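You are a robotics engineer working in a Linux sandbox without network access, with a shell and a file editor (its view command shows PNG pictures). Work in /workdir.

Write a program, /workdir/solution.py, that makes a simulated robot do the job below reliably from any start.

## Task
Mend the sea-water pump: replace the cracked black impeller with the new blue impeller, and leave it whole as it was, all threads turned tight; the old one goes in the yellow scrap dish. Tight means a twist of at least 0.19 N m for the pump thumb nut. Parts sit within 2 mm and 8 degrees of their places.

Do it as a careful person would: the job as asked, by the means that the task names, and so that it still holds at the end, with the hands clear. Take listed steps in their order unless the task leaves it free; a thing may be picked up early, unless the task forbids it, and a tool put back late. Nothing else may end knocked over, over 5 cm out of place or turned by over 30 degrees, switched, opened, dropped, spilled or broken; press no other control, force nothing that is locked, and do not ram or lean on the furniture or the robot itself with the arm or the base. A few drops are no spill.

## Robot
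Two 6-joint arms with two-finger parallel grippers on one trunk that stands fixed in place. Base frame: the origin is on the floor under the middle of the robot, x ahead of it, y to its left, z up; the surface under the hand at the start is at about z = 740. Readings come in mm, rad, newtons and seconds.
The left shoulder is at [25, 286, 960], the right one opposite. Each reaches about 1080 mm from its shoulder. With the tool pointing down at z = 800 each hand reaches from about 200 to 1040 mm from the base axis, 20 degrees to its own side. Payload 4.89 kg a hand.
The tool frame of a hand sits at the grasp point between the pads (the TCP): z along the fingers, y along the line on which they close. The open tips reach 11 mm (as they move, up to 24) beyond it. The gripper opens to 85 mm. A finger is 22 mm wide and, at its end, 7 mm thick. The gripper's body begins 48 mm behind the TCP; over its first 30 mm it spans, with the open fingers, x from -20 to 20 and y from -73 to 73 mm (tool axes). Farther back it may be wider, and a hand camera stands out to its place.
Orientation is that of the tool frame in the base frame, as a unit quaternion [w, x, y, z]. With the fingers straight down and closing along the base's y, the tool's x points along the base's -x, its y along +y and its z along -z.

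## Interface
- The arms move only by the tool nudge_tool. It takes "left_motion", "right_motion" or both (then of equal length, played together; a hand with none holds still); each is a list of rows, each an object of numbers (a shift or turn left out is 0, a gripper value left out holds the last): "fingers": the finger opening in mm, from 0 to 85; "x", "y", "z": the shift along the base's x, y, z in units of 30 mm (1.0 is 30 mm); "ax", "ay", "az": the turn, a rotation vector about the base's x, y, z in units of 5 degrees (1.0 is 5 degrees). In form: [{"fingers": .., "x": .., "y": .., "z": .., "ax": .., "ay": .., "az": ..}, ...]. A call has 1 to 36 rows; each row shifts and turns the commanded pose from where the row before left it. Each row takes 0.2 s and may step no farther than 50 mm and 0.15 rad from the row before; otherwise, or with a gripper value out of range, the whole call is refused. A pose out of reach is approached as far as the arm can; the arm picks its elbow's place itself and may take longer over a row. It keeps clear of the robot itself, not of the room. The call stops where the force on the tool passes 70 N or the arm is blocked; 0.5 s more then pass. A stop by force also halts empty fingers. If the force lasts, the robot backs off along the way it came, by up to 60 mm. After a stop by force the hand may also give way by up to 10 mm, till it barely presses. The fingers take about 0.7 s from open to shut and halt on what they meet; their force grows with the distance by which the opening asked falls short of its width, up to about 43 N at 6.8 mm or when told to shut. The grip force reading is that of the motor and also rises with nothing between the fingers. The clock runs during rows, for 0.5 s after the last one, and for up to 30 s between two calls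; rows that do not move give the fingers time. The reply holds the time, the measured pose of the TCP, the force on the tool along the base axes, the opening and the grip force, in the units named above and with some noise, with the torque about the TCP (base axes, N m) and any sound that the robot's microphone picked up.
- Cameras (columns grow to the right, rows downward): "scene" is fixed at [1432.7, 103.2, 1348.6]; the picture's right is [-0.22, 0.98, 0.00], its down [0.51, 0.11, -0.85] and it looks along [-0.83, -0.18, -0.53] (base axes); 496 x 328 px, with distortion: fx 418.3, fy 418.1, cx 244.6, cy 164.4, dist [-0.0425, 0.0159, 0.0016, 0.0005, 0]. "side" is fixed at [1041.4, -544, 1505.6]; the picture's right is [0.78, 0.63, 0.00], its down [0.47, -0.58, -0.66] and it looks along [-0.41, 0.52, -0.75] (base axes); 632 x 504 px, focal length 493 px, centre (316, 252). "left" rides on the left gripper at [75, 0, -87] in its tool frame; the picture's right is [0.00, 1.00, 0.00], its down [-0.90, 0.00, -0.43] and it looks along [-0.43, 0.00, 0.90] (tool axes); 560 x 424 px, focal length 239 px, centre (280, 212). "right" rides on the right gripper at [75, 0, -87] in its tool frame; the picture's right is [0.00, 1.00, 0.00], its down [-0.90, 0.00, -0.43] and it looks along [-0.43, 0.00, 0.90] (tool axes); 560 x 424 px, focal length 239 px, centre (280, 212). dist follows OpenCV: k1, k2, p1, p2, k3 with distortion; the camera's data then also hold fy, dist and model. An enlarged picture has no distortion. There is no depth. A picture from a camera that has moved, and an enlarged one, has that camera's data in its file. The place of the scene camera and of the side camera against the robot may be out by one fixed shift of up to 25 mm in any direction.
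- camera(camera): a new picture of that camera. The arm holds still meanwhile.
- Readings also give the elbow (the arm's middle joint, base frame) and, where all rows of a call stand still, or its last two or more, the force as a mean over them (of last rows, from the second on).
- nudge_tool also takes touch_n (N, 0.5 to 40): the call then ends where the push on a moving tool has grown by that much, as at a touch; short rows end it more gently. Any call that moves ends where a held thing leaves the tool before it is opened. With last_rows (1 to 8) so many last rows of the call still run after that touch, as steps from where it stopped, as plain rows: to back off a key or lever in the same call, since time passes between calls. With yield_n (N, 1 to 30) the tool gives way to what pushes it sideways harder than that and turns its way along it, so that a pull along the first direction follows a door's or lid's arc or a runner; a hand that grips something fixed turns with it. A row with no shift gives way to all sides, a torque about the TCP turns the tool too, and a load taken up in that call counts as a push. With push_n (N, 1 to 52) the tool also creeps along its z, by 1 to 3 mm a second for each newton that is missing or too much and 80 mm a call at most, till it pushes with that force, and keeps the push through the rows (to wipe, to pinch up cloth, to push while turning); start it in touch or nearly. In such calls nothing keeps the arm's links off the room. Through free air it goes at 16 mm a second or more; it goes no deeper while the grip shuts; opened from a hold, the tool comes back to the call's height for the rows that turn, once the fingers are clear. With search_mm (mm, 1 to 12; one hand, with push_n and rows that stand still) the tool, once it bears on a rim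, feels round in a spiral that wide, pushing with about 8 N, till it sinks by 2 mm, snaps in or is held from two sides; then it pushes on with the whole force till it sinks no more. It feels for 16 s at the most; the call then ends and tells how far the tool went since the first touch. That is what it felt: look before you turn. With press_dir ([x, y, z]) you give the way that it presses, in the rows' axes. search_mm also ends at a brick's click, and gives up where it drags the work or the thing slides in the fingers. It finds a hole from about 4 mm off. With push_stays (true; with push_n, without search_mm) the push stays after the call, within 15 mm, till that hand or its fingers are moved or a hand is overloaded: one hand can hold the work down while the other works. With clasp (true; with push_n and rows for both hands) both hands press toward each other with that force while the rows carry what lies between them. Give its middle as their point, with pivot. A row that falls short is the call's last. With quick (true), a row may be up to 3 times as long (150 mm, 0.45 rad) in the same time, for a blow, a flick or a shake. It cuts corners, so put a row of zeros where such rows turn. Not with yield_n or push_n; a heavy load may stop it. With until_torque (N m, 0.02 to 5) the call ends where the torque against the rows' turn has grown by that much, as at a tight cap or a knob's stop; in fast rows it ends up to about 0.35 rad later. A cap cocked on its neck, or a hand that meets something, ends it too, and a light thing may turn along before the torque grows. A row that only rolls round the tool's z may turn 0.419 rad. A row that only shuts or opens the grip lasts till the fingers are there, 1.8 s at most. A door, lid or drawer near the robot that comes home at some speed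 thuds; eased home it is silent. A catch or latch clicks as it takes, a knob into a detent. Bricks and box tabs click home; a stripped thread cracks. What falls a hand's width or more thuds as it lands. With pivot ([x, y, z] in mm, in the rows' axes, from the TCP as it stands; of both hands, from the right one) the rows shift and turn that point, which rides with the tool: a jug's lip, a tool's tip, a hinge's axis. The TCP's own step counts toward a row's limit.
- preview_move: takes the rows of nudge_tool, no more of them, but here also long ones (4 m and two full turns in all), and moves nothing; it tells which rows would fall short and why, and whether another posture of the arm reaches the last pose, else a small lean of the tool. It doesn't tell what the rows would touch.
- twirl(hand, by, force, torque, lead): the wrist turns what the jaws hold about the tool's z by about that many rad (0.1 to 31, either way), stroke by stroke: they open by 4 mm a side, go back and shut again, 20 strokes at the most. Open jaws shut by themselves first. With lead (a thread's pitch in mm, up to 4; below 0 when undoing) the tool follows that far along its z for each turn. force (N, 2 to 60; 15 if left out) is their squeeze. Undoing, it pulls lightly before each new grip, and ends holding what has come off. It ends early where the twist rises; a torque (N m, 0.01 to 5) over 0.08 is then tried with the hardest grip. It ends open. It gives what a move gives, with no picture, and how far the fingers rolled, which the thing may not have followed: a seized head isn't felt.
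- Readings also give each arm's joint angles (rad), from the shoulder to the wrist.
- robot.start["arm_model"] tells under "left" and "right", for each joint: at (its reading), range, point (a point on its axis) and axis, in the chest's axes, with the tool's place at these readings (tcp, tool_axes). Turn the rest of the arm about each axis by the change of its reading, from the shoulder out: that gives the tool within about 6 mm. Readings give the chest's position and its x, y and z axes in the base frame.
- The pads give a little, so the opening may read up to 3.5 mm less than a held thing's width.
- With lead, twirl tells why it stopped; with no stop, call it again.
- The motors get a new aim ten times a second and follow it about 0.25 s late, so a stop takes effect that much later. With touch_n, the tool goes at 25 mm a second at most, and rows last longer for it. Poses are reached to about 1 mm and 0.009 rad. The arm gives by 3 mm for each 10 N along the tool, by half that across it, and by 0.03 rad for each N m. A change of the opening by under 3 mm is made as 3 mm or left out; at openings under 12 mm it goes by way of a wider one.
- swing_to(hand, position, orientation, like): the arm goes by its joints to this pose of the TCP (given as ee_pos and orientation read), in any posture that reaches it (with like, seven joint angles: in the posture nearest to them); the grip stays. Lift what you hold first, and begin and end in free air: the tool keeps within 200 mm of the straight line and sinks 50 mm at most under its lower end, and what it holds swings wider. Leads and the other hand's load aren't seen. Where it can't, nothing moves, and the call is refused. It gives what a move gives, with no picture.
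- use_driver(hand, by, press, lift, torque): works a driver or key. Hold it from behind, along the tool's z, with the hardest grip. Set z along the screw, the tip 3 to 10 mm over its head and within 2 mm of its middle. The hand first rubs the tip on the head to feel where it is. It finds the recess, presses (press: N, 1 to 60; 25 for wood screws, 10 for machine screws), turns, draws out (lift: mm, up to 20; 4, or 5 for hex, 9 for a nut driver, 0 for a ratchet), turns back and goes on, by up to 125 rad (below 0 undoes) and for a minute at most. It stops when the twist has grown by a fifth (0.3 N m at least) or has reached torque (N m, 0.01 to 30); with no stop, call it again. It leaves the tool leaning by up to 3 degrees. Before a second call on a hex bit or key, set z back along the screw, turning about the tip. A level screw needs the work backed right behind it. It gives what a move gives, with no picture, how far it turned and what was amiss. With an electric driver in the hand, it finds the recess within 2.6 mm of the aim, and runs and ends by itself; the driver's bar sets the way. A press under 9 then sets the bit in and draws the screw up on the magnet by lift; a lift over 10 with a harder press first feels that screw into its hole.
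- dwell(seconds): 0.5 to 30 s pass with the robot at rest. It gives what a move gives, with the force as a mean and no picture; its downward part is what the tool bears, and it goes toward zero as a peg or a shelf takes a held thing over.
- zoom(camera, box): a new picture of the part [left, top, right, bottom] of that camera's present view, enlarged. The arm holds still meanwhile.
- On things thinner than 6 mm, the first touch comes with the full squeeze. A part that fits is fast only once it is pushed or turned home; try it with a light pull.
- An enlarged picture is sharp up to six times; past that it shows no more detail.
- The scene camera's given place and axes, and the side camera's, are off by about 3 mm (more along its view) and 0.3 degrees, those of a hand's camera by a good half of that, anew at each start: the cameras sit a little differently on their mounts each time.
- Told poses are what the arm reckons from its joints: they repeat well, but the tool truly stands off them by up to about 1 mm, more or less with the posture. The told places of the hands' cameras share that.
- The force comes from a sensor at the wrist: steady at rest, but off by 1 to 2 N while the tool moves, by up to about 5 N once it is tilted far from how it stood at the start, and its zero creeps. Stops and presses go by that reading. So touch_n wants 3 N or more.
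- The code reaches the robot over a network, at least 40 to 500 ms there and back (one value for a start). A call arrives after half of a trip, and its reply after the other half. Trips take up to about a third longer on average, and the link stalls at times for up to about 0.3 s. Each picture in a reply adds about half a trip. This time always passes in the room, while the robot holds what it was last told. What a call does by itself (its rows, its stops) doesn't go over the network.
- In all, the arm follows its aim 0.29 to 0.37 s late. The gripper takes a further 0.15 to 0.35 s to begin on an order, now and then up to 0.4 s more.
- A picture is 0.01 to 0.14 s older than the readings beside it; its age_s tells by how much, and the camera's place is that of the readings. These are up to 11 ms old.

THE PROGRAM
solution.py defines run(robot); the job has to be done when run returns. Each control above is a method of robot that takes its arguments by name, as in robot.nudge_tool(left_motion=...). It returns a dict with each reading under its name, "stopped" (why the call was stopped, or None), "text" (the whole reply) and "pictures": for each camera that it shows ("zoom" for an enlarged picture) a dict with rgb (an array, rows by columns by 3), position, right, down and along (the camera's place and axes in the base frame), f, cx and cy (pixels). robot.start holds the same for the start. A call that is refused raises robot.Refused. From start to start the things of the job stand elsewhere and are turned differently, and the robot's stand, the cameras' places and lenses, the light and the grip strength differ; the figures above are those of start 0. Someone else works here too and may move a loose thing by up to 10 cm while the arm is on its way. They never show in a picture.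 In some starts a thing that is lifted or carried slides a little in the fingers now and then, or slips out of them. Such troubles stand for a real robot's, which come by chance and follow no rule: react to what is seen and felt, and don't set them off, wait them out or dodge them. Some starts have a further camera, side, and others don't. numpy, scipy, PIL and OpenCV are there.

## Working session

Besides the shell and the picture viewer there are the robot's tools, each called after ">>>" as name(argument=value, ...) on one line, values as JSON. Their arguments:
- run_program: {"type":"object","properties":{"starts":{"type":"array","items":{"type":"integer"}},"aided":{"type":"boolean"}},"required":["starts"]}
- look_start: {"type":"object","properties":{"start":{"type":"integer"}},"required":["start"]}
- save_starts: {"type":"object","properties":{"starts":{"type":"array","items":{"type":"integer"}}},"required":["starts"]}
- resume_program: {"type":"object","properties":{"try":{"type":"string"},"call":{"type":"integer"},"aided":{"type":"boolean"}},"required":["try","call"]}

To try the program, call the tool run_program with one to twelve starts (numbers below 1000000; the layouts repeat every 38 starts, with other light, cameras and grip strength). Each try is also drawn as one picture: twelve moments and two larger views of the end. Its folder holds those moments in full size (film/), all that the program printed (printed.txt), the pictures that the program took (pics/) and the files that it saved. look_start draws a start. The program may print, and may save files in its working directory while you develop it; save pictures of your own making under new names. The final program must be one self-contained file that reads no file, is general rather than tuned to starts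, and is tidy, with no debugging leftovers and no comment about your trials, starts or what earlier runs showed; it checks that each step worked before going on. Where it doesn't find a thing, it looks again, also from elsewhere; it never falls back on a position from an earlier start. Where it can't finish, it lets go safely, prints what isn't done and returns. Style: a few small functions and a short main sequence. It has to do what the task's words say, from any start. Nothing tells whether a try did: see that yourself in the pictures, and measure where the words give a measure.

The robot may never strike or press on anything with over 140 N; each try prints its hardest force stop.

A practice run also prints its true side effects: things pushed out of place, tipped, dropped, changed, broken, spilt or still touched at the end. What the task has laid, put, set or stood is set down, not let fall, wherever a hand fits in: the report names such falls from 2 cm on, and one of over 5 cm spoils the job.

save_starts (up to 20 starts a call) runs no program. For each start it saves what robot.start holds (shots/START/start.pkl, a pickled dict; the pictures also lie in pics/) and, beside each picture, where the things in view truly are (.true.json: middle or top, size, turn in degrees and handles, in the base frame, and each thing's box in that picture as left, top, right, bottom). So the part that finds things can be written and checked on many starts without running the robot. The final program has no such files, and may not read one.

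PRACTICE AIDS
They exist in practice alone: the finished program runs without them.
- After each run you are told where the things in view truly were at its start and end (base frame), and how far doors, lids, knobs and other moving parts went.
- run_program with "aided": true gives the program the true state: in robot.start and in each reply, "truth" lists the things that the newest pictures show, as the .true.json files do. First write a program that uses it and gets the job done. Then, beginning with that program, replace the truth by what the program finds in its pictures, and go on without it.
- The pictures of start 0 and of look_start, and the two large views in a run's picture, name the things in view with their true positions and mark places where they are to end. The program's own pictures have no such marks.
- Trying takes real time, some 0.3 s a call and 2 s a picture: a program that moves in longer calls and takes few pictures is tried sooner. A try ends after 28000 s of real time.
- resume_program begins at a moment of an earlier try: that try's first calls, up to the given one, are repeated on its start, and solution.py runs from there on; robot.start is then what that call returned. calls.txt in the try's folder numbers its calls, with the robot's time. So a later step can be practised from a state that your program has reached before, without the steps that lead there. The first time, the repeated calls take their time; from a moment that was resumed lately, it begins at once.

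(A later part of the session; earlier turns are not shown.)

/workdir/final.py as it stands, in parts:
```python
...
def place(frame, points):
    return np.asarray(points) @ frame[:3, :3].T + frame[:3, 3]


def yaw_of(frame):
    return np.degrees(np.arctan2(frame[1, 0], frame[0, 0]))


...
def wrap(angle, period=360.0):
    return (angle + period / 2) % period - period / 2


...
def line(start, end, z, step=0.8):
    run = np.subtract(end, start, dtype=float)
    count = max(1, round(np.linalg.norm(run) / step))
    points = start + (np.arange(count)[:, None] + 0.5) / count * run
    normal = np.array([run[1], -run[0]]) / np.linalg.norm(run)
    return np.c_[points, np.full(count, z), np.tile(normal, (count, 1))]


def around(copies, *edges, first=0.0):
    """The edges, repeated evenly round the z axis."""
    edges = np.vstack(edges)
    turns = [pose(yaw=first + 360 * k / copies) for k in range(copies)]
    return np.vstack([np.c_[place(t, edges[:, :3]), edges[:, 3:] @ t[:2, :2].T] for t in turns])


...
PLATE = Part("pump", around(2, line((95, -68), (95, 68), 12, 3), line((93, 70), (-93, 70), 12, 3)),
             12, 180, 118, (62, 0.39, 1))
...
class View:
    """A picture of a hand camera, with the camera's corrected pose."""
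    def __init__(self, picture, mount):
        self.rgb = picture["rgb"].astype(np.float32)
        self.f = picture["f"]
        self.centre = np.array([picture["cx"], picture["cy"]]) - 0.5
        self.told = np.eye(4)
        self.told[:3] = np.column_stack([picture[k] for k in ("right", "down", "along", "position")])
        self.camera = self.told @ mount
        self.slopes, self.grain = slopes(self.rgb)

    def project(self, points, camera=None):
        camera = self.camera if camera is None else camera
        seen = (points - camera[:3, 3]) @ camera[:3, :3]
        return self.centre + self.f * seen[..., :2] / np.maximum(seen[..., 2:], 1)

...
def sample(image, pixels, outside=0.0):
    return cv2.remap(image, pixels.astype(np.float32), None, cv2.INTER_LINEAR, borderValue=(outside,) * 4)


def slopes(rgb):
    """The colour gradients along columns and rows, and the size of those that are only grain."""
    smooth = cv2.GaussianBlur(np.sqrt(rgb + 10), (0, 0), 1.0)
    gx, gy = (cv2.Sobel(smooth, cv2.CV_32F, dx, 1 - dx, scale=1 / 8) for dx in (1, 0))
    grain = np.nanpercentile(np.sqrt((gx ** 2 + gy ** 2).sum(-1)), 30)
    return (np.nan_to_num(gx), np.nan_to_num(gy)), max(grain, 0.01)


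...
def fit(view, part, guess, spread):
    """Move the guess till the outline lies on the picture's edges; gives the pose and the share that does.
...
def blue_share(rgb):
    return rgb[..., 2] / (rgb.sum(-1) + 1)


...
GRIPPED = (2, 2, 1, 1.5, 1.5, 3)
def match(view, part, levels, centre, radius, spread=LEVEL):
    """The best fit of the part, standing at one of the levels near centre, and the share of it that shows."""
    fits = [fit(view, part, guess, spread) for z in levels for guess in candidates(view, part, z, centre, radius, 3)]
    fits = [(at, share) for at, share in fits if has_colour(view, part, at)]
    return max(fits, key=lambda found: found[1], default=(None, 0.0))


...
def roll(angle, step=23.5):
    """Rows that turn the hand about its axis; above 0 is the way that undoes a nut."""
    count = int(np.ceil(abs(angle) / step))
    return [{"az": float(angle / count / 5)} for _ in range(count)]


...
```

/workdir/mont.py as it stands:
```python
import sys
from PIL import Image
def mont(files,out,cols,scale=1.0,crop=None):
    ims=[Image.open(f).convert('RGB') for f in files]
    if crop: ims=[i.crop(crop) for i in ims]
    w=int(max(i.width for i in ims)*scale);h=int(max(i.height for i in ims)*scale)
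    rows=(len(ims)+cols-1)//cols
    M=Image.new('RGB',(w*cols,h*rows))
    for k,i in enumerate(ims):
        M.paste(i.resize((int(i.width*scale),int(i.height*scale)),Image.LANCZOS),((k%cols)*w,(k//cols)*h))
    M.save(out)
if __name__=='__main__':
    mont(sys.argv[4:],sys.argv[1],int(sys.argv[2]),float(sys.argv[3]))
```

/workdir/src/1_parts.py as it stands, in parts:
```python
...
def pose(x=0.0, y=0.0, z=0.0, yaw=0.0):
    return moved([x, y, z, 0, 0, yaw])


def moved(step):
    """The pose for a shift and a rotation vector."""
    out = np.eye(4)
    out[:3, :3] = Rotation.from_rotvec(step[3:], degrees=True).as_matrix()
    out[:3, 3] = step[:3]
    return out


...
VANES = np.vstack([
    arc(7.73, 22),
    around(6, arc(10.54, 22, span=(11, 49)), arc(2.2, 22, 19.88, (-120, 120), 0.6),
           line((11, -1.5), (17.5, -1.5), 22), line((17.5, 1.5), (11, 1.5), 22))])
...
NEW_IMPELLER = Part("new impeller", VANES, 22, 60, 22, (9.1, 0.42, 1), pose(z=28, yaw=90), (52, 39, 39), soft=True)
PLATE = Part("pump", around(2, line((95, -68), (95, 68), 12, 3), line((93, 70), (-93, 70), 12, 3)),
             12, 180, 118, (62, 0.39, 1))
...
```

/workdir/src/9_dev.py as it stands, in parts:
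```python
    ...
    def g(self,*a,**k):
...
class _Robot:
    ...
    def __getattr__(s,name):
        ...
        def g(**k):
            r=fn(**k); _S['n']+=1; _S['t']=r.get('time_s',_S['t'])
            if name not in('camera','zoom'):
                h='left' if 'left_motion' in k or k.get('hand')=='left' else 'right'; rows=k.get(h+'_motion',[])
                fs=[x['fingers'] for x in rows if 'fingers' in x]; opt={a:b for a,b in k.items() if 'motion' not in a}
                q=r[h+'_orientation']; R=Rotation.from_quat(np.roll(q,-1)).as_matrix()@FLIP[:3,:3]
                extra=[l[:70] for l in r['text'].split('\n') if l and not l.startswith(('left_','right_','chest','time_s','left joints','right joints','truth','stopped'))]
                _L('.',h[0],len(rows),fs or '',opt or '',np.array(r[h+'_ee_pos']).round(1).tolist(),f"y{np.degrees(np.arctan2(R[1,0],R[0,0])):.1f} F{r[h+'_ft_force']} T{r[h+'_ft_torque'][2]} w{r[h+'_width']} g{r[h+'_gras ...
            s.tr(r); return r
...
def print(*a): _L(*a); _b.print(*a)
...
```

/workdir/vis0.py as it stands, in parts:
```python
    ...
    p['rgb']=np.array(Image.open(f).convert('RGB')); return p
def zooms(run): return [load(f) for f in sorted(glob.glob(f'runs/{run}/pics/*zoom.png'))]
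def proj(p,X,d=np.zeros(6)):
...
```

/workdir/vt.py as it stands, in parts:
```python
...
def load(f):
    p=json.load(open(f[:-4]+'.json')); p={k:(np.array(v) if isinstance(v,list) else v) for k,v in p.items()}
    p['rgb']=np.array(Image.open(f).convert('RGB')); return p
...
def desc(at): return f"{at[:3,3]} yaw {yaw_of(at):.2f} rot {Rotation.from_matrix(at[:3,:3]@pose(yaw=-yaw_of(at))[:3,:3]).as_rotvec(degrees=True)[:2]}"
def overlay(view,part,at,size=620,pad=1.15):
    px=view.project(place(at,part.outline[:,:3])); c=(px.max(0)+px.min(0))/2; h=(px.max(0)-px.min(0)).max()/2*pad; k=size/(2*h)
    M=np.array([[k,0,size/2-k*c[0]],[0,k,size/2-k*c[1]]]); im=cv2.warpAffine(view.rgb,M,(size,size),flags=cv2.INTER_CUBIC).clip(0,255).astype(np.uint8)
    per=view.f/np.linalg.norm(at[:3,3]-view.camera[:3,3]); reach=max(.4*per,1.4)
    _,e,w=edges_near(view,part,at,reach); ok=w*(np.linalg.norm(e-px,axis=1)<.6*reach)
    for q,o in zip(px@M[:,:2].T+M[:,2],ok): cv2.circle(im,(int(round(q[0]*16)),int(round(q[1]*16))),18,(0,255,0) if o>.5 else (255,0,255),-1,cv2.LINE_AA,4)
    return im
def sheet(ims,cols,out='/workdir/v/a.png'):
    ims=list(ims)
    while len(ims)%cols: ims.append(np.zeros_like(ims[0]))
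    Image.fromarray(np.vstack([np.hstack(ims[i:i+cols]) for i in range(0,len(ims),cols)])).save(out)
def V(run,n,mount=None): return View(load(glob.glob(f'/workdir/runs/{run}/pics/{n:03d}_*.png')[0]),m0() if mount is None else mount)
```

```bash
cd /workdir && sed -n '1,/> open_pump/p' runs/018_start12/log.txt | cut -c1-180 | tail -75;  sed -n '/> install new/,$p' runs/018_start12/log.txt | grep -E 'fit|lower|TRUE new|find_pump None' | cut -c1-150 | head -40
```

```text
  25   31.7   match pump r 25 (<894.3 -90.6 749.0 y-0.2> 0.35) 0.3s
  26   33.5   . r 4   [889.9, -97.7, 962.3] y-0.0 F[0.5, -0.2, -0.4] T0.02 w85.1 g0.2  ['right hand out of reach, approached as far as the arm can: row 3 (row ']
  27   35.1   . r 4   [760.6, -66.9, 1029.7] y-0.1 F[-0.1, -0.1, -0.1] T-0.01 w85.1 g0.0  
  28   35.1   match pump r 261 (<892.8 -96.1 749.0 y-0.2> 0.78) 0.6s
  29   37.5   . r 3   [860.3, -89.6, 1029.5] y-0.1 F[-0.2, -0.4, -0.1] T0.0 w85.1 g0.0  ['right hand out of reach, approached as far as the arm can: row 3 (row ']
  30   39.1   . r 4   [892.8, -96.1, 890.3] y0.0 F[0.0, -0.1, 0.1] T0.0 w85.1 g0.0  
  31   39.1   match pump r 25 (<894.2 -95.5 749.0 y-180.0> 0.43) 0.3s
  31   39.1  < find_pump None pump <894.2 -95.5 749.0 y0.0>
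  31   39.1  > calibrate
  32   41.5   . r 6   [893.8, -95.2, 890.5] y100.2 F[0.2, -0.4, -0.2] T-0.01 w85.1 g0.1  
  33   41.5   match thumb nut r 12 (<861.9 -74.6 824.0 y12.9> 0.80) 0.0s
  33   41.5   match thumb nut r 12 (<895.6 -133.0 823.6 y12.9> 0.89) 0.0s
  33   41.5   match thumb nut r 12 (<929.5 -74.5 823.7 y12.8> 0.78) 0.0s
  34   44.5   . r 10   [894.3, -95.0, 890.3] y-99.8 F[0.0, -0.8, -0.1] T0.0 w85.1 g0.1  
  35   44.5   match thumb nut r 12 (<859.7 -77.4 823.5 y12.8> 0.77) 0.1s
  35   44.5   match thumb nut r 12 (<893.5 -135.9 823.7 y12.9> 0.81) 0.1s
  35   44.5   match thumb nut r 12 (<927.4 -77.3 823.8 y13.0> 0.76) 0.0s
  36   46.8   . r 6   [894.2, -94.9, 890.4] y0.3 F[0.3, -0.3, -0.1] T0.01 w85.1 g0.0  
  37   46.8   match thumb nut r 12 (<862.8 -77.2 824.0 y12.9> 0.86) 0.1s
  37   46.8   match thumb nut r 12 (<896.8 -135.7 823.6 y13.0> 0.86) 0.0s
  37   46.8   match thumb nut r 12 (<930.1 -77.2 824.2 y12.9> 0.88) 0.0s
  37   46.8   > find_pump
  38   48.1    . r 1   [895.6, -95.5, 890.4] y0.3 F[0.3, -0.1, -0.2] T-0.01 w85.1 g0.0  
  39   48.1    match pump r 25 (<893.5 -95.7 749.0 y179.5> 0.32) 0.2s
  40   49.6    . r 4   [893.6, -96.0, 951.4] y0.3 F[0.1, -0.2, 0.0] T0.0 w85.1 g0.0  ['right hand out of reach, approached as far as the arm can: row 2 (row ']
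  41   51.3    . r 4   [764.7, -65.4, 1029.8] y-0.2 F[0.0, 0.1, 0.2] T-0.01 w85.1 g0.0  
  42   51.3    match pump r 261 (<891.3 -95.3 749.0 y0.1> 0.73) 0.5s
  43   53.5    . r 3   [860.6, -88.3, 1029.7] y-0.2 F[-0.1, 0.1, -0.1] T0.0 w85.1 g0.0  ['right hand out of reach, approached as far as the arm can: row 3 (row ']
  44   55.1    . r 4   [891.2, -95.4, 889.8] y0.3 F[-0.3, -0.2, -0.4] T0.02 w85.1 g0.1  
  45   55.1    match pump r 25 (<893.0 -96.3 749.0 y0.1> 0.47) 0.3s
  45   55.1   < find_pump None pump <893.0 -96.3 749.0 y0.1>
  45   55.1  < calibrate None pump <895.0 -95.6 749.0 y-0.0> mount [ 1.02 -0.34 -2.57  0.02  0.02 -0.01] off <1.9 0.7 -0.0 y-0.1>
  45   55.1  > pull_within_reach
  45   55.1   > slide_pump [852.76 -95.59]
  46   57.1    . r 4 [70]  [877.2, -85.5, 890.0] y60.0 F[0.3, -0.6, 0.3] T0.01 w70.4 g0.0  
  47   59.7    . r 9  {'touch_n': 8} [877.1, -85.2, 848.4] y59.9 F[0.3, -0.4, 0.4] T0.0 w70.4 g0.1  
  48   65.5    . r 1 [50]  [876.9, -85.1, 848.7] y60.4 F[-2.8, 1.1, 2.0] T0.12 w62.0 g38.0  
  49   69.7    . r 17   [836.2, -87.6, 848.4] y60.2 F[21.3, -1.0, -3.6] T0.17 w62.0 g37.8  
  49   69.7       TRUE pump chamber (855, -106, 808, 179, 0)
  49   69.7       TRUE pump cover (855, -106, 830, 179, 0)
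  49   69.7       TRUE pump thumb nut (855, -136, 833, 179, 0)
  49   69.7       TRUE pump thumb nut (889, -77, 833, 179, 0)
  49   69.7       TRUE pump thumb nut (822, -77, 833, 180, 0)
  49   69.7       TRUE pump pedestal (855, -97, 793, 179, 0)
  50   71.1    . r 3   [836.3, -87.6, 848.5] y60.1 F[-1.6, -0.2, -0.1] T0.18 w62.0 g37.9  
  51   72.5    . r 1 [70]  [836.4, -87.6, 848.6] y60.1 F[0.6, -0.2, 0.0] T-0.01 w70.8 g0.1  
  52   73.4    . r 1   [836.5, -87.3, 889.5] y60.1 F[0.4, -0.4, -0.8] T-0.01 w70.8 g0.1  
  52   73.4    > find_pump
  53   75.0     . r 4   [854.1, -97.5, 889.6] y-0.0 F[0.2, 0.0, -0.3] T0.0 w70.8 g0.2  
  54   75.0     match pump r 25 (<855.1 -97.6 749.0 y179.4> 0.50) 0.3s
  55   76.5     . r 1   [857.0, -96.4, 889.8] y-0.3 F[-0.7, -0.3, -0.4] T0.02 w70.8 g0.0  
  56   76.5     match pump r 25 (<853.3 -97.9 749.0 y179.4> 0.41) 0.3s
  56   76.5    < find_pump None pump <855.3 -97.2 749.0 y-0.7>
  56   76.5   < slide_pump None pump <855.3 -97.2 749.0 y-0.7>
  56   76.5   > calibrate
  57   79.0    . r 6   [855.7, -96.7, 889.5] y99.4 F[-0.2, -0.5, -0.3] T0.01 w70.8 g0.0  
  58   79.0    match thumb nut r 12 (<821.6 -77.3 825.8 y12.8> 0.79) 0.0s
  58   79.0    match thumb nut r 12 (<854.7 -136.2 825.7 y12.3> 0.88) 0.1s
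  58   79.0    match thumb nut r 12 (<889.3 -77.7 825.3 y12.2> 0.75) 0.1s
  59   82.0    . r 10   [855.4, -96.7, 889.5] y-100.4 F[-0.4, -0.4, -0.4] T0.0 w70.8 g0.0  
  60   82.0    match thumb nut r 12 (<821.5 -77.4 825.5 y12.7> 0.70) 0.0s
  60   82.0    match thumb nut r 12 (<854.8 -136.3 825.8 y12.4> 0.79) 0.0s
  60   82.0    match thumb nut r 12 (<889.2 -78.0 826.0 y12.4> 0.72) 0.0s
  61   84.2    . r 6   [855.5, -96.5, 889.6] y-0.6 F[-0.2, -0.3, -0.8] T0.01 w70.8 g0.1  
  62   84.2    match thumb nut r 12 (<821.3 -77.4 826.3 y12.9> 0.84) 0.0s
  62   84.2    match thumb nut r 12 (<854.7 -136.3 825.6 y12.2> 0.86) 0.0s
  62   84.2    match thumb nut r 12 (<888.9 -78.1 825.9 y12.3> 0.88) 0.0s
  62   84.2    > find_pump
  63   85.5     . r 1   [855.5, -96.6, 889.5] y-0.7 F[-0.1, 0.0, -0.9] T0.01 w70.8 g0.1  
  64   85.5     match pump r 25 (<853.4 -96.7 749.0 y179.4> 0.42) 0.2s
  64   85.5    < find_pump None pump <853.4 -96.7 749.0 y-0.6>
  64   85.5   < calibrate None pump <855.2 -97.2 749.0 y-0.6> mount [ 1.07 -0.26 -2.52  0.01 -0.01 -0.02] off <1.8 -0.4 -0.0 y0.0>
  64   85.5  < pull_within_reach None 
  64   85.5 < set_up None 
  64   85.5 > open_pump
 229  450.9       TRUE new blue impeller (858, -100, 872, -31, 0)
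 232  453.9        TRUE new blue impeller (858, -99, 1012, -31, 0)
 233  455.3        TRUE new blue impeller (728, -70, 1012, -30, 0)
 235  457.3        TRUE new blue impeller (852, -98, 1012, -30, 0)
 236  458.9        TRUE new blue impeller (852, -98, 872, -30, 0)
 238  460.4        TRUE new blue impeller (857, -98, 872, -31, 0)
 239  460.4    < find_pump None pump <857.7 -97.9 749.0 y-0.7>
 240  460.4     fit <856.6 -97.8 861.2 y-90.6 t0.5> (<857.8 -98.5 860.8 y-90.6 t0.2> 0.73) [ 1.23 -0.66 -0.35 -0.05 -0.62  0.02]
 241  463.1       TRUE new blue impeller (857, -99, 837, 59, 0)
 242  464.1       TRUE new blue impeller (857, -99, 831, 59, 0)
 242  464.1    > lower new impeller <857.7 -97.9 795.0 y-0.7>
 243  465.9        TRUE new blue impeller (857, -99, 827, 59, 4)
 243  465.9    < lower 19.25 
 244  467.5       TRUE new blue impeller (857, -99, 874, 59, 4)
 245  469.3       TRUE new blue impeller (858, -98, 874, -30, 4)
 248  472.3        TRUE new blue impeller (858, -98, 1014, -30, 4)
 249  473.7        TRUE new blue impeller (728, -69, 1013, -30, 5)
 251  475.9        TRUE new blue impeller (853, -98, 1014, -30, 5)
 252  477.5        TRUE new blue impeller (853, -98, 874, -30, 5)
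 254  479.0        TRUE new blue impeller (858, -99, 874, -30, 5)
 255  479.0    < find_pump None pump <857.7 -98.6 749.0 y-0.6>
 256  479.0     fit <858.9 -99.7 861.1 y-90.2 t0.6> (<859.4 -99.7 862.4 y-89.9 t5.1> 0.79) [ 0.59 -0.    1.39 -0.24 -4.45  0.33]
 257  481.2         TRUE new blue impeller (858, -99, 1013, -30, 4)
 258  482.6         TRUE new blue impeller (728, -69, 1014, -30, 4)
 260  484.7         TRUE new blue impeller (629, 57, 1014, -30, 4)
 261  487.1         TRUE new blue impeller (629, 58, 791, -30, 4)
 262  488.6         TRUE new blue impeller (628, 58, 781, -32, 27)
 263  490.1         TRUE new blue impeller (627, 58, 874, -32, 27)
 264  491.7         TRUE new blue impeller (627, 57, 1014, -32, 27)
 265  493.3         TRUE new blue impeller (726, -70, 1014, -31, 27)
 267  494.8         TRUE new blue impeller (716, -29, 1014, -31, 27)
 268  497.1         TRUE new blue impeller (717, -29, 792, -31, 27)
 269  498.9         TRUE new blue impeller (717, -29, 768, -31, 27)
 269  498.9      > lower new impeller <719.7 -29.6 749.0 y-90.0>
 270  500.5          TRUE new blue impeller (720, -29, 763, -31, 10)
 270  500.5      < lower 0.65 
 271  501.9         TRUE new blue impeller (722, -29, 760, -30, 0)
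 278  513.1       TRUE new blue impeller (721, -30, 873, -30, 0)
 279  515.3       TRUE new blue impeller (857, -99, 872, -30, 0)
 281  516.3    < find_pump None pump <857.5 -98.8 749.0 y-0.7>
```

```bash
cd /workdir && python3 mont.py v/a.png 3 0.8 runs/018_start0/pics/{011_zoom,190_zoom,191_zoom,221_zoom,222_zoom}.png runs/018_start1/pics/{302_zoom,289_zoom,290_zoom,322_left}.png; python3 -c "
from PIL import Image; print(Image.open('/workdir/v/a.png').size)"
```

```text
(1344, 1017)
```

View /workdir/v/a.png

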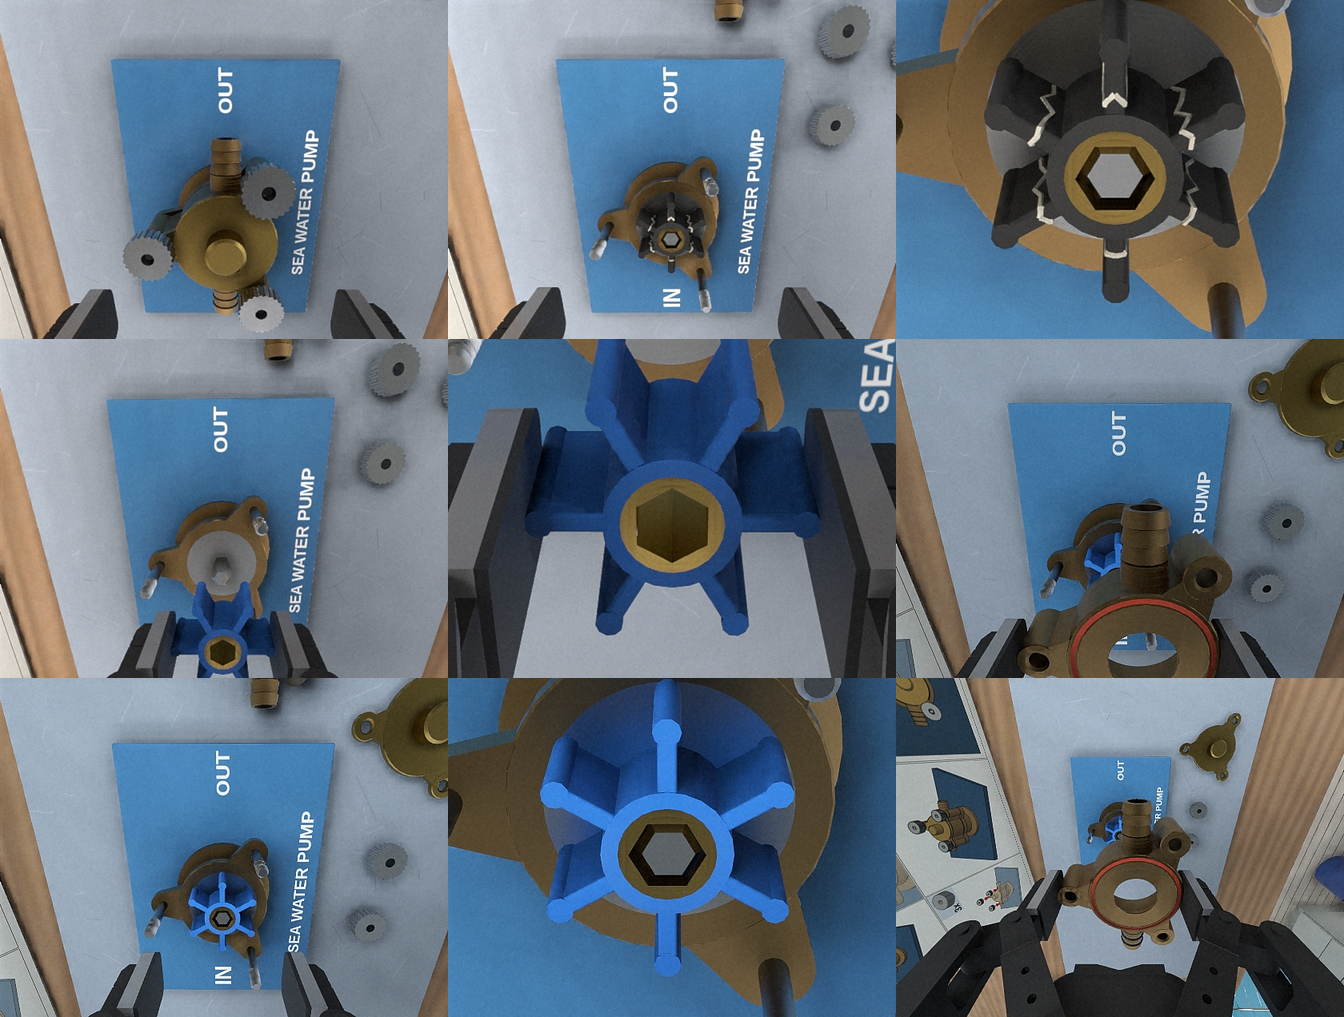

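```bash
cd /workdir && cat > g8.py <<'E'
from vt import *
import pickle
def st(run): return pickle.load(open(sorted(glob.glob(f'runs/{run}/state_*.pkl'),key=lambda s:int(s.split('_')[-1][:-4]))[1],'rb'))
ims=[]
for run,ns in (('018_start0',(20,190,221)),('018_start1',(64,289,302)),('018_start12',None)):
    s=st(run)
    if ns is None: continue
    for n in ns:
        v=V(run,n,s['mount']); at,sh=match(v,PLATE,[749],s['pump'][:2,3],25); print(run,n,desc(at),sh,desc(s['pump']))
        ims.append(overlay(v,PLATE,at,440))
        # edge offsets in pump frame using the studs-based pose
        p=s['pump']
        for nm,a,b in (('x-',(-95,-60),(-95,60)),('x+',(95,-60),(95,60)),('y-',(-85,-70),(85,-70)),('y+',(-85,70),(85,70))):
            e=line(a,b,12,2); nrm=np.array([1,0,0]) if nm[0]=='x' else np.array([0,1,0]); offs=np.arange(-4,4.01,.1)
            pts=e[:,None,:3]+offs[:,None]*nrm
            prof=np.nanmedian(sample(v.rgb,v.project(place(p,pts)),np.nan),0); g=np.linalg.norm(np.gradient(np.sqrt(prof+10),axis=0),axis=1); gb=np.abs(np.gradient(blue_share(prof)))
            pk=[(round(offs[i],1),round(float(g[i]*10),2)) for i in range(1,len(g)-1) if g[i]>g[i-1] and g[i]>=g[i+1] and g[i]>.35*np.nanmax(g)]
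            print('  ',nm,pk,'blue',round(offs[np.nanargmax(gb)],1))
sheet(ims,3)
E
python3 g8.py 2>&1 | grep -v Warn | sed 's/np.float64//g'
```

```text
018_start0 20 [795.76 -94.94 749.  ] yaw 0.08 rot [0. 0.] 0.44359191998029673 [795.56 -94.29 749.  ] yaw -0.30 rot [-0. -0.]
   x- [((0.3), 2.84)] blue 0.3
   x+ [((-1.3), 1.31), ((-1.0), 1.13), ((-0.6), 1.85), ((-0.3), 1.93), ((-0.1), 1.79)] blue -0.8
   y- [((-0.4), 0.88), ((-0.2), 1.2), ((0.2), 1.91), ((0.7), 2.17)] blue 0.7
   y+ [((-1.8), 0.65), ((-1.1), 1.73), ((-0.8), 1.32), ((-0.3), 1.67), ((0.4), 0.76), ((0.8), 0.65), ((3.4), 0.65)] blue -1.1
018_start0 190 [796.01 -93.53 749.  ] yaw 179.97 rot [0. 0.] 0.627457994226038 [795.56 -94.29 749.  ] yaw -0.30 rot [-0. -0.]
   x- [((-2.0), 1.17), ((-1.5), 1.34), ((-1.0), 1.25), ((0.2), 2.22), ((1.0), 1.65)] blue 0.0
   x+ [((-1.2), 0.96), ((-0.8), 0.93), ((-0.3), 2.25)] blue -0.2
   y- [((0.6), 2.26), ((1.0), 2.16)] blue 0.7
   y+ [((-0.9), 1.03), ((-0.6), 1.0), ((-0.1), 1.63), ((0.2), 1.59)] blue -0.1
018_start0 221 [796.15 -93.38 749.  ] yaw 179.98 rot [0. 0.] 0.47214190742206574 [795.56 -94.29 749.  ] yaw -0.30 rot [-0. -0.]
   x- [((-2.1), 1.15), ((0.5), 3.09), ((1.0), 1.61)] blue 0.5
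   x+ [((-3.7), 0.95), ((-1.6), 0.66), ((2.7), 1.13), ((3.1), 1.53), ((3.5), 0.57)] blue 4.0
   y- [((0.2), 0.9), ((0.9), 2.49), ((1.5), 1.08)] blue 0.9
   y+ [((-0.4), 1.34), ((0.2), 1.68), ((0.6), 1.34), ((1.2), 0.81), ((3.3), 0.74), ((3.7), 0.63)] blue 0.1
018_start1 64 [794.46  55.83 749.  ] yaw 179.78 rot [-0. -0.] 0.3445006139590896 [795.69  55.73 749.  ] yaw 0.14 rot [-0. -0.]
   x- [((-1.0), 1.23), ((-0.1), 1.52), ((0.5), 2.55), ((0.9), 2.52), ((1.8), 1.41)] blue 0.5
   x+ [((-0.8), 3.38)] blue -0.9
   y- [((0.4), 2.76), ((0.8), 2.25)] blue 0.4
   y+ [((-1.8), 0.59), ((-1.5), 0.93), ((-1.2), 0.88), ((-1.0), 0.8), ((-0.6), 1.5), ((-0.3), 1.37), ((0.1), 1.29), ((0.4), 0.61), ((0.7), 0.82), ((1.0), 0.81), ((3.3), 0.85)] blue -0.7
018_start1 289 [796.05  56.42 749.  ] yaw -179.89 rot [0. 0.] 0.4246455630471893 [795.69  55.73 749.  ] yaw 0.14 rot [-0. -0.]
   x- [((-0.1), 6.0), ((0.4), 4.8), ((0.8), 4.13), ((1.2), 3.03)] blue 0.0
   x+ [((-0.6), 2.62), ((-0.4), 2.58)] blue -0.6
   y- [((0.7), 2.95)] blue 0.9
   y+ [((-0.8), 2.17), ((-0.3), 1.52), ((0.0), 1.46), ((0.2), 1.23), ((0.8), 1.04)] blue -0.1
018_start1 302 [795.63  59.1  749.  ] yaw 0.26 rot [-0.  0.] 0.3311550344590267 [795.69  55.73 749.  ] yaw 0.14 rot [-0. -0.]
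   x- [((0.1), 4.45), ((0.4), 2.68), ((1.4), 2.71)] blue 0.1
   x+ [((-0.6), 1.19), ((0.0), 1.38), ((0.2), 1.36), ((0.6), 1.09), ((0.8), 1.01), ((1.4), 2.63), ((1.7), 1.98)] blue 1.7
   y- [((0.4), 2.89), ((1.0), 1.11)] blue 0.4
   y+ [((-1.8), 1.56), ((-1.5), 1.14), ((-1.3), 1.16), ((-1.0), 2.79), ((-0.1), 1.26), ((0.5), 1.28), ((3.1), 0.99)] blue -1.1
```

View /workdir/v/a.png

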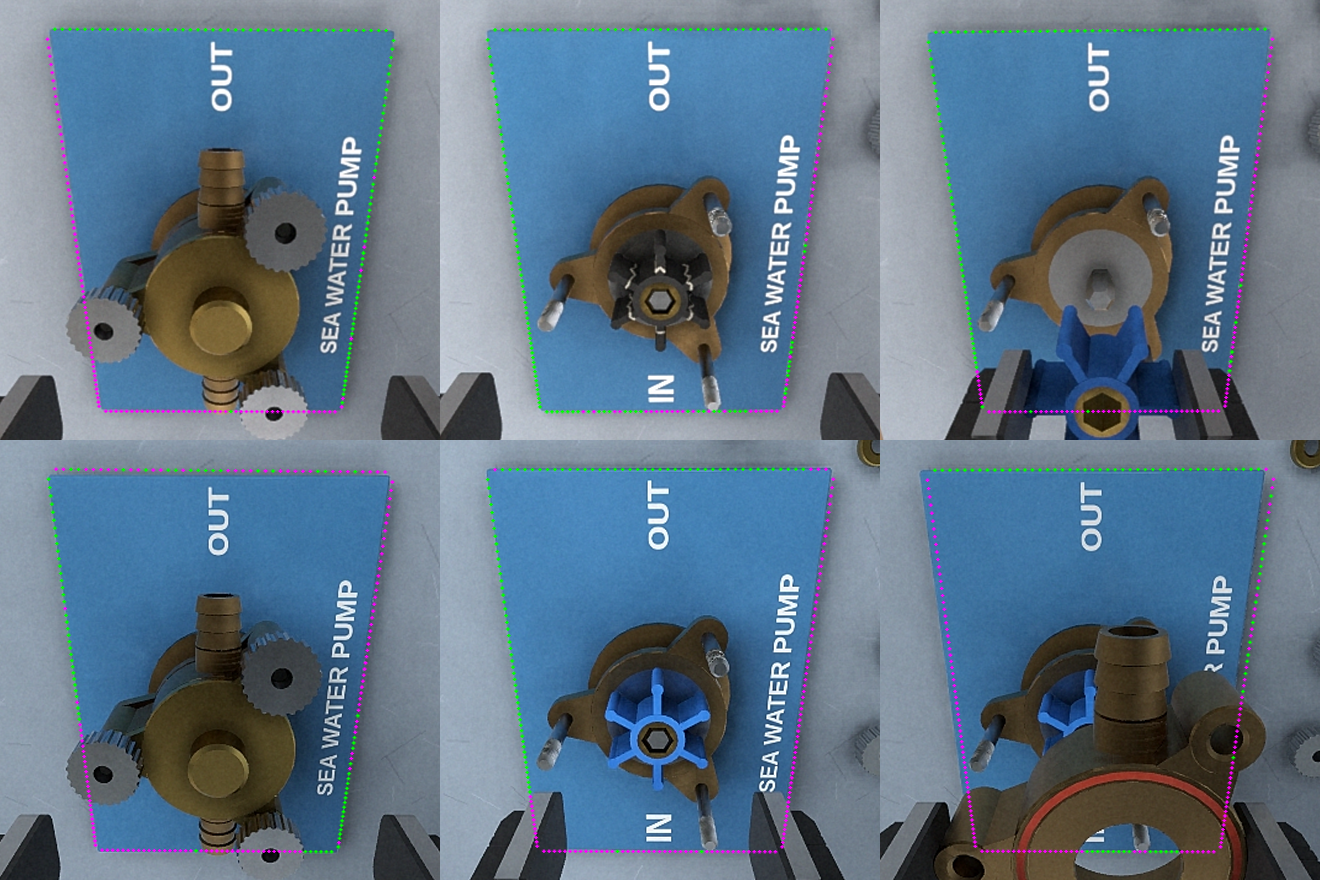

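```bash
cd /workdir && cat > g8.py <<'E'
from vt import *
import pickle,re,copy
def st(run): 
    fs=sorted(glob.glob(f'runs/{run}/state_*.pkl'),key=lambda s:int(s.split('_')[-1][:-4])); S=[pickle.load(open(f,'rb')) for f in fs]
    return S
def tint(v):
    w=copy.copy(v); w.rgb=400*v.rgb/(v.rgb.sum(-1,keepdims=True)+30); w.slopes,w.grain=slopes(w.rgb); return w
for run,p0,n0 in (('018_start0',(795.3,-94.2),20),('018_start1',None,64),('018_start12',(855.2,-97.2),70)):
    s=st(run); mount=s[-1]['mount']; p0=p0 or s[0]['pump'][:2,3]; print(run,p0)
    R={}
    for f in sorted(glob.glob(f'runs/{run}/pics/*zoom.png')):
        n=int(f.split('/')[-1][:3]); P=load(f)
        if n<n0 or P['f']>600 or np.linalg.norm(P['position'][:2]+[75,0]-p0)>10: continue
        v=View(P,mount); out=f'{n:4d} '
        for nm,vv,hx,hy in (('rgb',v,94.5,69.4),('tint',tint(v),94.5,69.4),('tint2',tint(v),94.8,69.7)):
            PL=replace(PLATE,outline=around(2, line((hx, -68), (hx, 68), 12, 3), line((93, hy), (-93, hy), 12, 3)))
            at,sh=match(vv,PL,[749],np.array(p0)+3,25)
            out+=f'| {nm} {at[0,3]-p0[0]:5.2f} {at[1,3]-p0[1]:5.2f} {wrap(yaw_of(at),180):5.2f} {sh:.2f} ' if at is not None else '| none'
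        print(out)
E
python3 g8.py 2>&1 | grep -v Warn
```

```text
018_start0 (795.3, -94.2)
  20 | rgb -0.02 -0.18  0.08 0.77 | tint -0.01 -0.24  0.03 0.84 | tint2  0.27 -0.50  0.02 0.60 
  29 | rgb -0.28 -0.21  0.04 0.79 | tint -0.28 -0.23  0.03 0.84 | tint2  0.00 -0.34 -0.02 0.82 
  70 | rgb -0.17  0.17  0.05 0.75 | tint -0.16  0.15  0.04 0.84 | tint2 -2.58  0.13 -0.03 0.52 
 109 | rgb  0.12  0.27  0.06 0.81 | tint  0.12  0.24  0.04 0.89 | tint2  0.42  0.10  0.03 0.76 
 145 | rgb  0.25  0.21  0.04 0.88 | tint  0.27  0.18  0.01 0.94 | tint2  0.58 -0.02 -0.03 0.57 
 163 | rgb  0.31  0.19  0.03 0.87 | tint  0.34  0.23  0.05 0.95 | tint2  0.58  0.24  0.07 0.95 
 190 | rgb  0.31  0.25  0.02 0.92 | tint  0.24  0.24  0.03 0.98 | tint2  0.44  0.24  0.09 0.97 
 221 | rgb  0.35  0.38  0.03 0.65 | tint  0.30  0.38  0.05 0.72 | tint2  0.60  0.42  0.03 0.73 
 229 | rgb  0.38  0.21  0.04 0.70 | tint  0.36  0.18  0.05 0.75 | tint2  0.64  0.30  0.04 0.67 
 236 | rgb  0.60  0.18  0.08 0.70 | tint  0.52  0.14  0.08 0.75 | tint2  0.82  0.20  0.06 0.74 
 256 | rgb  0.31  0.08  0.05 0.66 | tint  0.26  0.05  0.07 0.72 | tint2  0.57  0.06  0.08 0.72 
 266 | rgb  0.42  0.14  0.02 0.80 | tint  0.38  0.13  0.03 0.84 | tint2  0.65  0.18  0.04 0.82 
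 270 | rgb  0.39  0.08  0.08 0.90 | tint  0.36  0.04  0.04 0.99 | tint2  0.61  0.16  0.03 0.87 
018_start1 [795.76  55.62]
  64 | rgb -0.15  0.09  0.17 0.79 | tint -3.55  0.16  0.13 0.52 | tint2  0.02  0.12  0.09 0.85 
  72 | rgb -0.11  0.09  0.18 0.82 | tint -0.05  0.33  0.02 0.82 | tint2  0.13  0.14  0.09 0.85 
  80 | rgb -0.18  0.27  0.17 0.80 | tint -3.43  0.36  0.15 0.53 | tint2 -0.01  0.32  0.10 0.85 
  87 | rgb -0.19  0.24  0.20 0.81 | tint -3.92  0.29  0.12 0.53 | tint2  0.13  0.25  0.10 0.85 
 127 | rgb  0.03 -0.14  0.13 0.82 | tint -2.63 -0.08  0.11 0.52 | tint2  0.30 -0.23  0.09 0.76 
 133 | rgb -0.28  0.06  0.19 0.80 | tint -0.27  0.17  0.15 0.85 | tint2 -0.04  0.12  0.11 0.85 
 170 | rgb -0.36  0.09  0.18 0.89 | tint -0.31  0.14  0.11 0.92 | tint2 -0.04  0.17  0.12 0.91 
 207 | rgb -0.54  0.42  0.20 0.92 | tint -0.47  0.50  0.14 0.95 | tint2 -0.23  0.54  0.16 0.95 
 224 | rgb -0.61  0.30  0.21 0.90 | tint -0.66  0.36  0.15 0.95 | tint2 -0.42  0.39  0.16 0.95 
 248 | rgb -0.49  0.57  0.18 0.92 | tint -0.52  0.66  0.17 0.98 | tint2 -0.26  0.72  0.19 0.97 
 279 | rgb -0.43  0.25  0.22 0.64 | tint -0.76  0.32  0.17 0.72 | tint2 -0.45  0.39  0.20 0.73 
 289 | rgb -0.16  0.27  0.20 0.76 | tint -0.65  0.36  0.18 0.83 | tint2 -0.43  0.39  0.19 0.83 
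 302 | rgb -0.63 -0.04  0.18 0.63 | tint -0.52  0.03  0.16 0.66 | tint2 -0.28  0.21  0.23 0.66 
 325 | rgb -0.51  0.12  0.18 0.63 | tint -0.48  0.17  0.13 0.66 | tint2 -0.18  0.42  0.19 0.59 
018_start12 (855.2, -97.2)
  75 | rgb -0.38 -0.09 -0.60 0.49 | tint -0.47 -0.09 -0.61 0.51 | tint2 -0.77 -0.24 -0.64 0.34 
  77 | rgb -0.32 -0.11 -0.62 0.81 | tint -0.43 -0.07 -0.62 0.85 | tint2 -0.12 -0.15 -0.66 0.83 
  86 | rgb -0.02  0.10 -0.63 0.83 | tint -0.12  0.16 -0.64 0.85 | tint2  0.17 -0.01 -0.68 0.71 
 125 | rgb  0.06 -0.19 -0.61 0.82 | tint -0.05 -0.15 -0.64 0.85 | tint2  0.22 -0.23 -0.69 0.84 
 164 | rgb  0.06 -0.51 -0.61 0.89 | tint -0.10 -0.48 -0.60 0.91 | tint2  0.19 -0.44 -0.61 0.87 
 199 | rgb  0.38 -0.65 -0.63 0.93 | tint  0.20 -0.61 -0.62 0.95 | tint2  0.49 -0.54 -0.62 0.89 
 216 | rgb  0.24 -0.57 -0.64 0.95 | tint  0.12 -0.52 -0.63 0.96 | tint2  0.42 -0.50 -0.65 0.83 
 240 | rgb  0.31 -0.63 -0.63 0.96 | tint  0.22 -0.54 -0.63 0.98 | tint2  0.49 -0.51 -0.61 0.92 
 271 | rgb  0.33 -0.65 -0.63 0.73 | tint  0.33 -0.58 -0.61 0.79 | tint2  3.32 -0.60 -0.62 0.55 
 277 | rgb  0.02 -0.45 -0.62 0.69 | tint -0.10 -0.36 -0.62 0.74 | tint2  0.19 -0.34 -0.62 0.77 
 279 | rgb  0.18 -0.55 -0.65 0.74 | tint  0.06 -0.45 -0.63 0.79 | tint2  0.35 -0.45 -0.64 0.77 
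 288 | rgb  0.17 -0.57 -0.65 0.72 | tint  0.15 -0.47 -0.61 0.76 | tint2  0.45 -0.45 -0.62 0.76 
 294 | rgb  0.40 -0.56 -0.60 0.68 | tint -2.71 -0.56 -0.71 0.57 | tint2  0.45 -0.43 -0.57 0.72 
 296 | rgb  0.20 -0.48 -0.61 0.71 | tint  3.08 -0.44 -0.60 0.56 | tint2 -2.29 -0.37 -0.63 0.54 
 324 | rgb  0.09 -0.55 -0.65 0.70 | tint  0.04 -0.48 -0.60 0.74 | tint2  7.77 -0.49 -0.61 0.56 
 332 | rgb  0.24 -0.51 -0.65 0.72 | tint  3.38 -0.43 -0.59 0.55 | tint2 -4.83 -0.34 -0.62 0.54 
 340 | rgb  0.25 -0.64 -0.62 0.72 | tint  0.23 -0.55 -0.57 0.76 | tint2  0.53 -0.54 -0.59 0.76 
 361 | rgb  0.11 -0.35 -0.65 0.71 | tint  0.08 -0.26 -0.63 0.75 | tint2  0.38 -0.26 -0.63 0.74 
 370 | rgb -8.22 -0.42 -0.58 0.57 | tint  0.09 -0.43 -0.61 0.75 | tint2  0.39 -0.41 -0.61 0.76 
 378 | rgb  0.38 -0.39 -0.60 0.72 | tint  0.32 -0.28 -0.56 0.74 | tint2  0.55 -0.24 -0.56 0.74 
 395 | rgb  0.10 -0.43 -0.61 0.73 | tint  0.10 -0.34 -0.60 0.76 | tint2  0.38 -0.29 -0.59 0.77 
 401 | rgb  0.46 -0.76 -0.65 0.71 | tint  0.18 -0.67 -0.59 0.74 | tint2  0.48 -0.65 -0.59 0.73 
 403 | rgb  0.04 -0.42 -0.64 0.72 | tint -6.93 -0.26 -0.60 0.54 | tint2  0.33 -0.33 -0.62 0.76 
 412 | rgb  0.44 -0.50 -0.61 0.85 | tint  0.41 -0.41 -0.57 0.86 | tint2  0.67 -0.40 -0.59 0.86 
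 416 | rgb  0.43 -0.49 -0.61 0.97 | tint  0.37 -0.42 -0.60 0.99 | tint2  0.65 -0.39 -0.60 0.86 
```

```bash
cd /workdir && sed -i 's/line((95, -68), (95, 68), 12, 3), line((93, 70), (-93, 70), 12, 3)/line((94.5, -68), (94.5, 68), 12, 3), line((93, 69.4), (-93, 69.4), 12, 3)/' src/1_parts.py && cat > g9.py <<'E'
from vt import *
import pickle
def st(run): 
    fs=sorted(glob.glob(f'runs/{run}/state_*.pkl'),key=lambda s:int(s.split('_')[-1][:-4])); return {int(f.split('_')[-1][:-4]):pickle.load(open(f,'rb')) for f in fs}
FLIP=moved([0,0,0,0,180,0])
cam=np.eye(4); cam[:3]=np.column_stack([[0,1,0],[-.9,0,-.43],[-.43,0,.9],[75,0,-87]])
ims=[]
for run,n,k,w in (('018_start0',222,181,39.7),('018_start0',257,214,38.4),('018_start1',280,235,39.8)):
    s=st(run)[k]; v=V(run,n,s['mount']); held=s['items'][-1][1]
    v0=V(run,0) if 0 else None
    # hand pose from told camera
    P0=pickle.load(open(f'shots/{run.split("start")[1]}/start.pkl','rb')); side=s['side']
    tool=pose(*P0[side+'_ee_pos']); tool[:3,:3]=Rotation.from_quat(np.roll(P0[side+'_orientation'],-1)).as_matrix(); h0=tool@FLIP
    c=np.linalg.inv(h0)@View(P0['pictures'][side],np.eye(4)).told
    hand=v.told@np.linalg.inv(c); guess=hand@held; print(run,n,w,w/44,desc(guess))
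    best=[]
    for sx in np.arange(.84,.96,.01):
        for sy in (.98,.99,1,1.01,1.02,1.03):
            part=replace(NEW_IMPELLER,outline=VANES*[sx,sy,1,1,1]); at,sh=fit(v,part,guess,GRIPPED); best.append((sh,sx,sy,at,part))
    best.sort(key=lambda b:-b[0])
    for sh,sx,sy,at,part in best[:6]: print(f'  {sh:.2f} {sx:.2f} {sy:.2f}',at[:3,3]-guess[:3,3],desc(at))
    ims.append(overlay(v,best[0][4],best[0][3],440))
sheet(ims,3)
E
python3 g9.py 2>&1 | grep -v Warn
```

```text
018_start0 222 39.7 0.9022727272727273 [795.97 -92.67 862.22] yaw -90.43 rot [-0.12 -0.12]
  0.74 0.85 1.00 [-4.14  0.19  3.47] [791.83 -92.48 865.7 ] yaw -90.58 rot [-0.23  2.61]
  0.74 0.86 1.01 [-3.39  0.19  2.53] [792.58 -92.47 864.75] yaw -90.60 rot [-0.17  2.56]
  0.73 0.84 0.99 [-4.87  0.19  4.4 ] [791.1  -92.48 866.62] yaw -90.59 rot [-0.26  2.64]
  0.73 0.90 0.99 [ 0.83  0.17 -1.17] [796.8  -92.5  861.06] yaw -90.60 rot [-0.07 -1.24]
  0.73 0.87 1.02 [-2.64  0.21  1.58] [793.33 -92.46 863.8 ] yaw -90.61 rot [-0.08  2.5 ]
  0.73 0.88 1.03 [-1.9   0.2   0.64] [794.07 -92.47 862.86] yaw -90.61 rot [-0.06  2.46]
018_start0 257 38.4 0.8727272727272727 [796.17 -93.97 862.44] yaw -90.51 rot [0.03 0.12]
  0.73 0.85 1.03 [-2.24  0.1   0.85] [793.93 -93.87 863.29] yaw -90.49 rot [-0.18  2.74]
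  0.72 0.84 1.02 [-3.05  0.11  1.84] [793.12 -93.86 864.28] yaw -90.48 rot [-0.19  2.82]
  0.72 0.87 0.99 [ 0.47  0.13 -0.94] [796.64 -93.84 861.5 ] yaw -90.48 rot [-0.09 -0.91]
  0.72 0.84 1.01 [-2.91  0.11  1.9 ] [793.27 -93.86 864.34] yaw -90.49 rot [-0.17  2.27]
  0.72 0.84 1.03 [-3.19  0.09  1.78] [792.98 -93.88 864.22] yaw -90.48 rot [-0.22  3.37]
  0.72 0.88 1.00 [ 1.24  0.12 -1.9 ] [797.41 -93.85 860.54] yaw -90.48 rot [-0.1  -0.92]
018_start1 280 39.8 0.9045454545454544 [794.45  55.83 860.55] yaw -89.83 rot [ 0.18 -0.07]
  0.82 0.89 0.99 [ 0.22 -0.42  0.49] [794.67  55.41 861.04] yaw -89.65 rot [ 0.25 -0.56]
  0.81 0.90 1.01 [ 0.77 -0.42 -0.54] [795.21  55.41 860.02] yaw -89.66 rot [0.23 0.13]
  0.81 0.91 1.02 [ 1.53 -0.42 -1.53] [795.98  55.41 859.02] yaw -89.67 rot [0.23 0.11]
  0.80 0.89 1.00 [-0.03 -0.43  0.48] [794.41  55.41 861.04] yaw -89.66 rot [0.23 0.16]
  0.80 0.87 0.98 [-1.57 -0.44  2.48] [792.87  55.4  863.03] yaw -89.64 rot [0.22 0.19]
  0.80 0.93 1.00 [ 3.9  -0.37 -3.31] [798.34  55.47 857.25] yaw -89.66 rot [ 0.43 -2.74]
```

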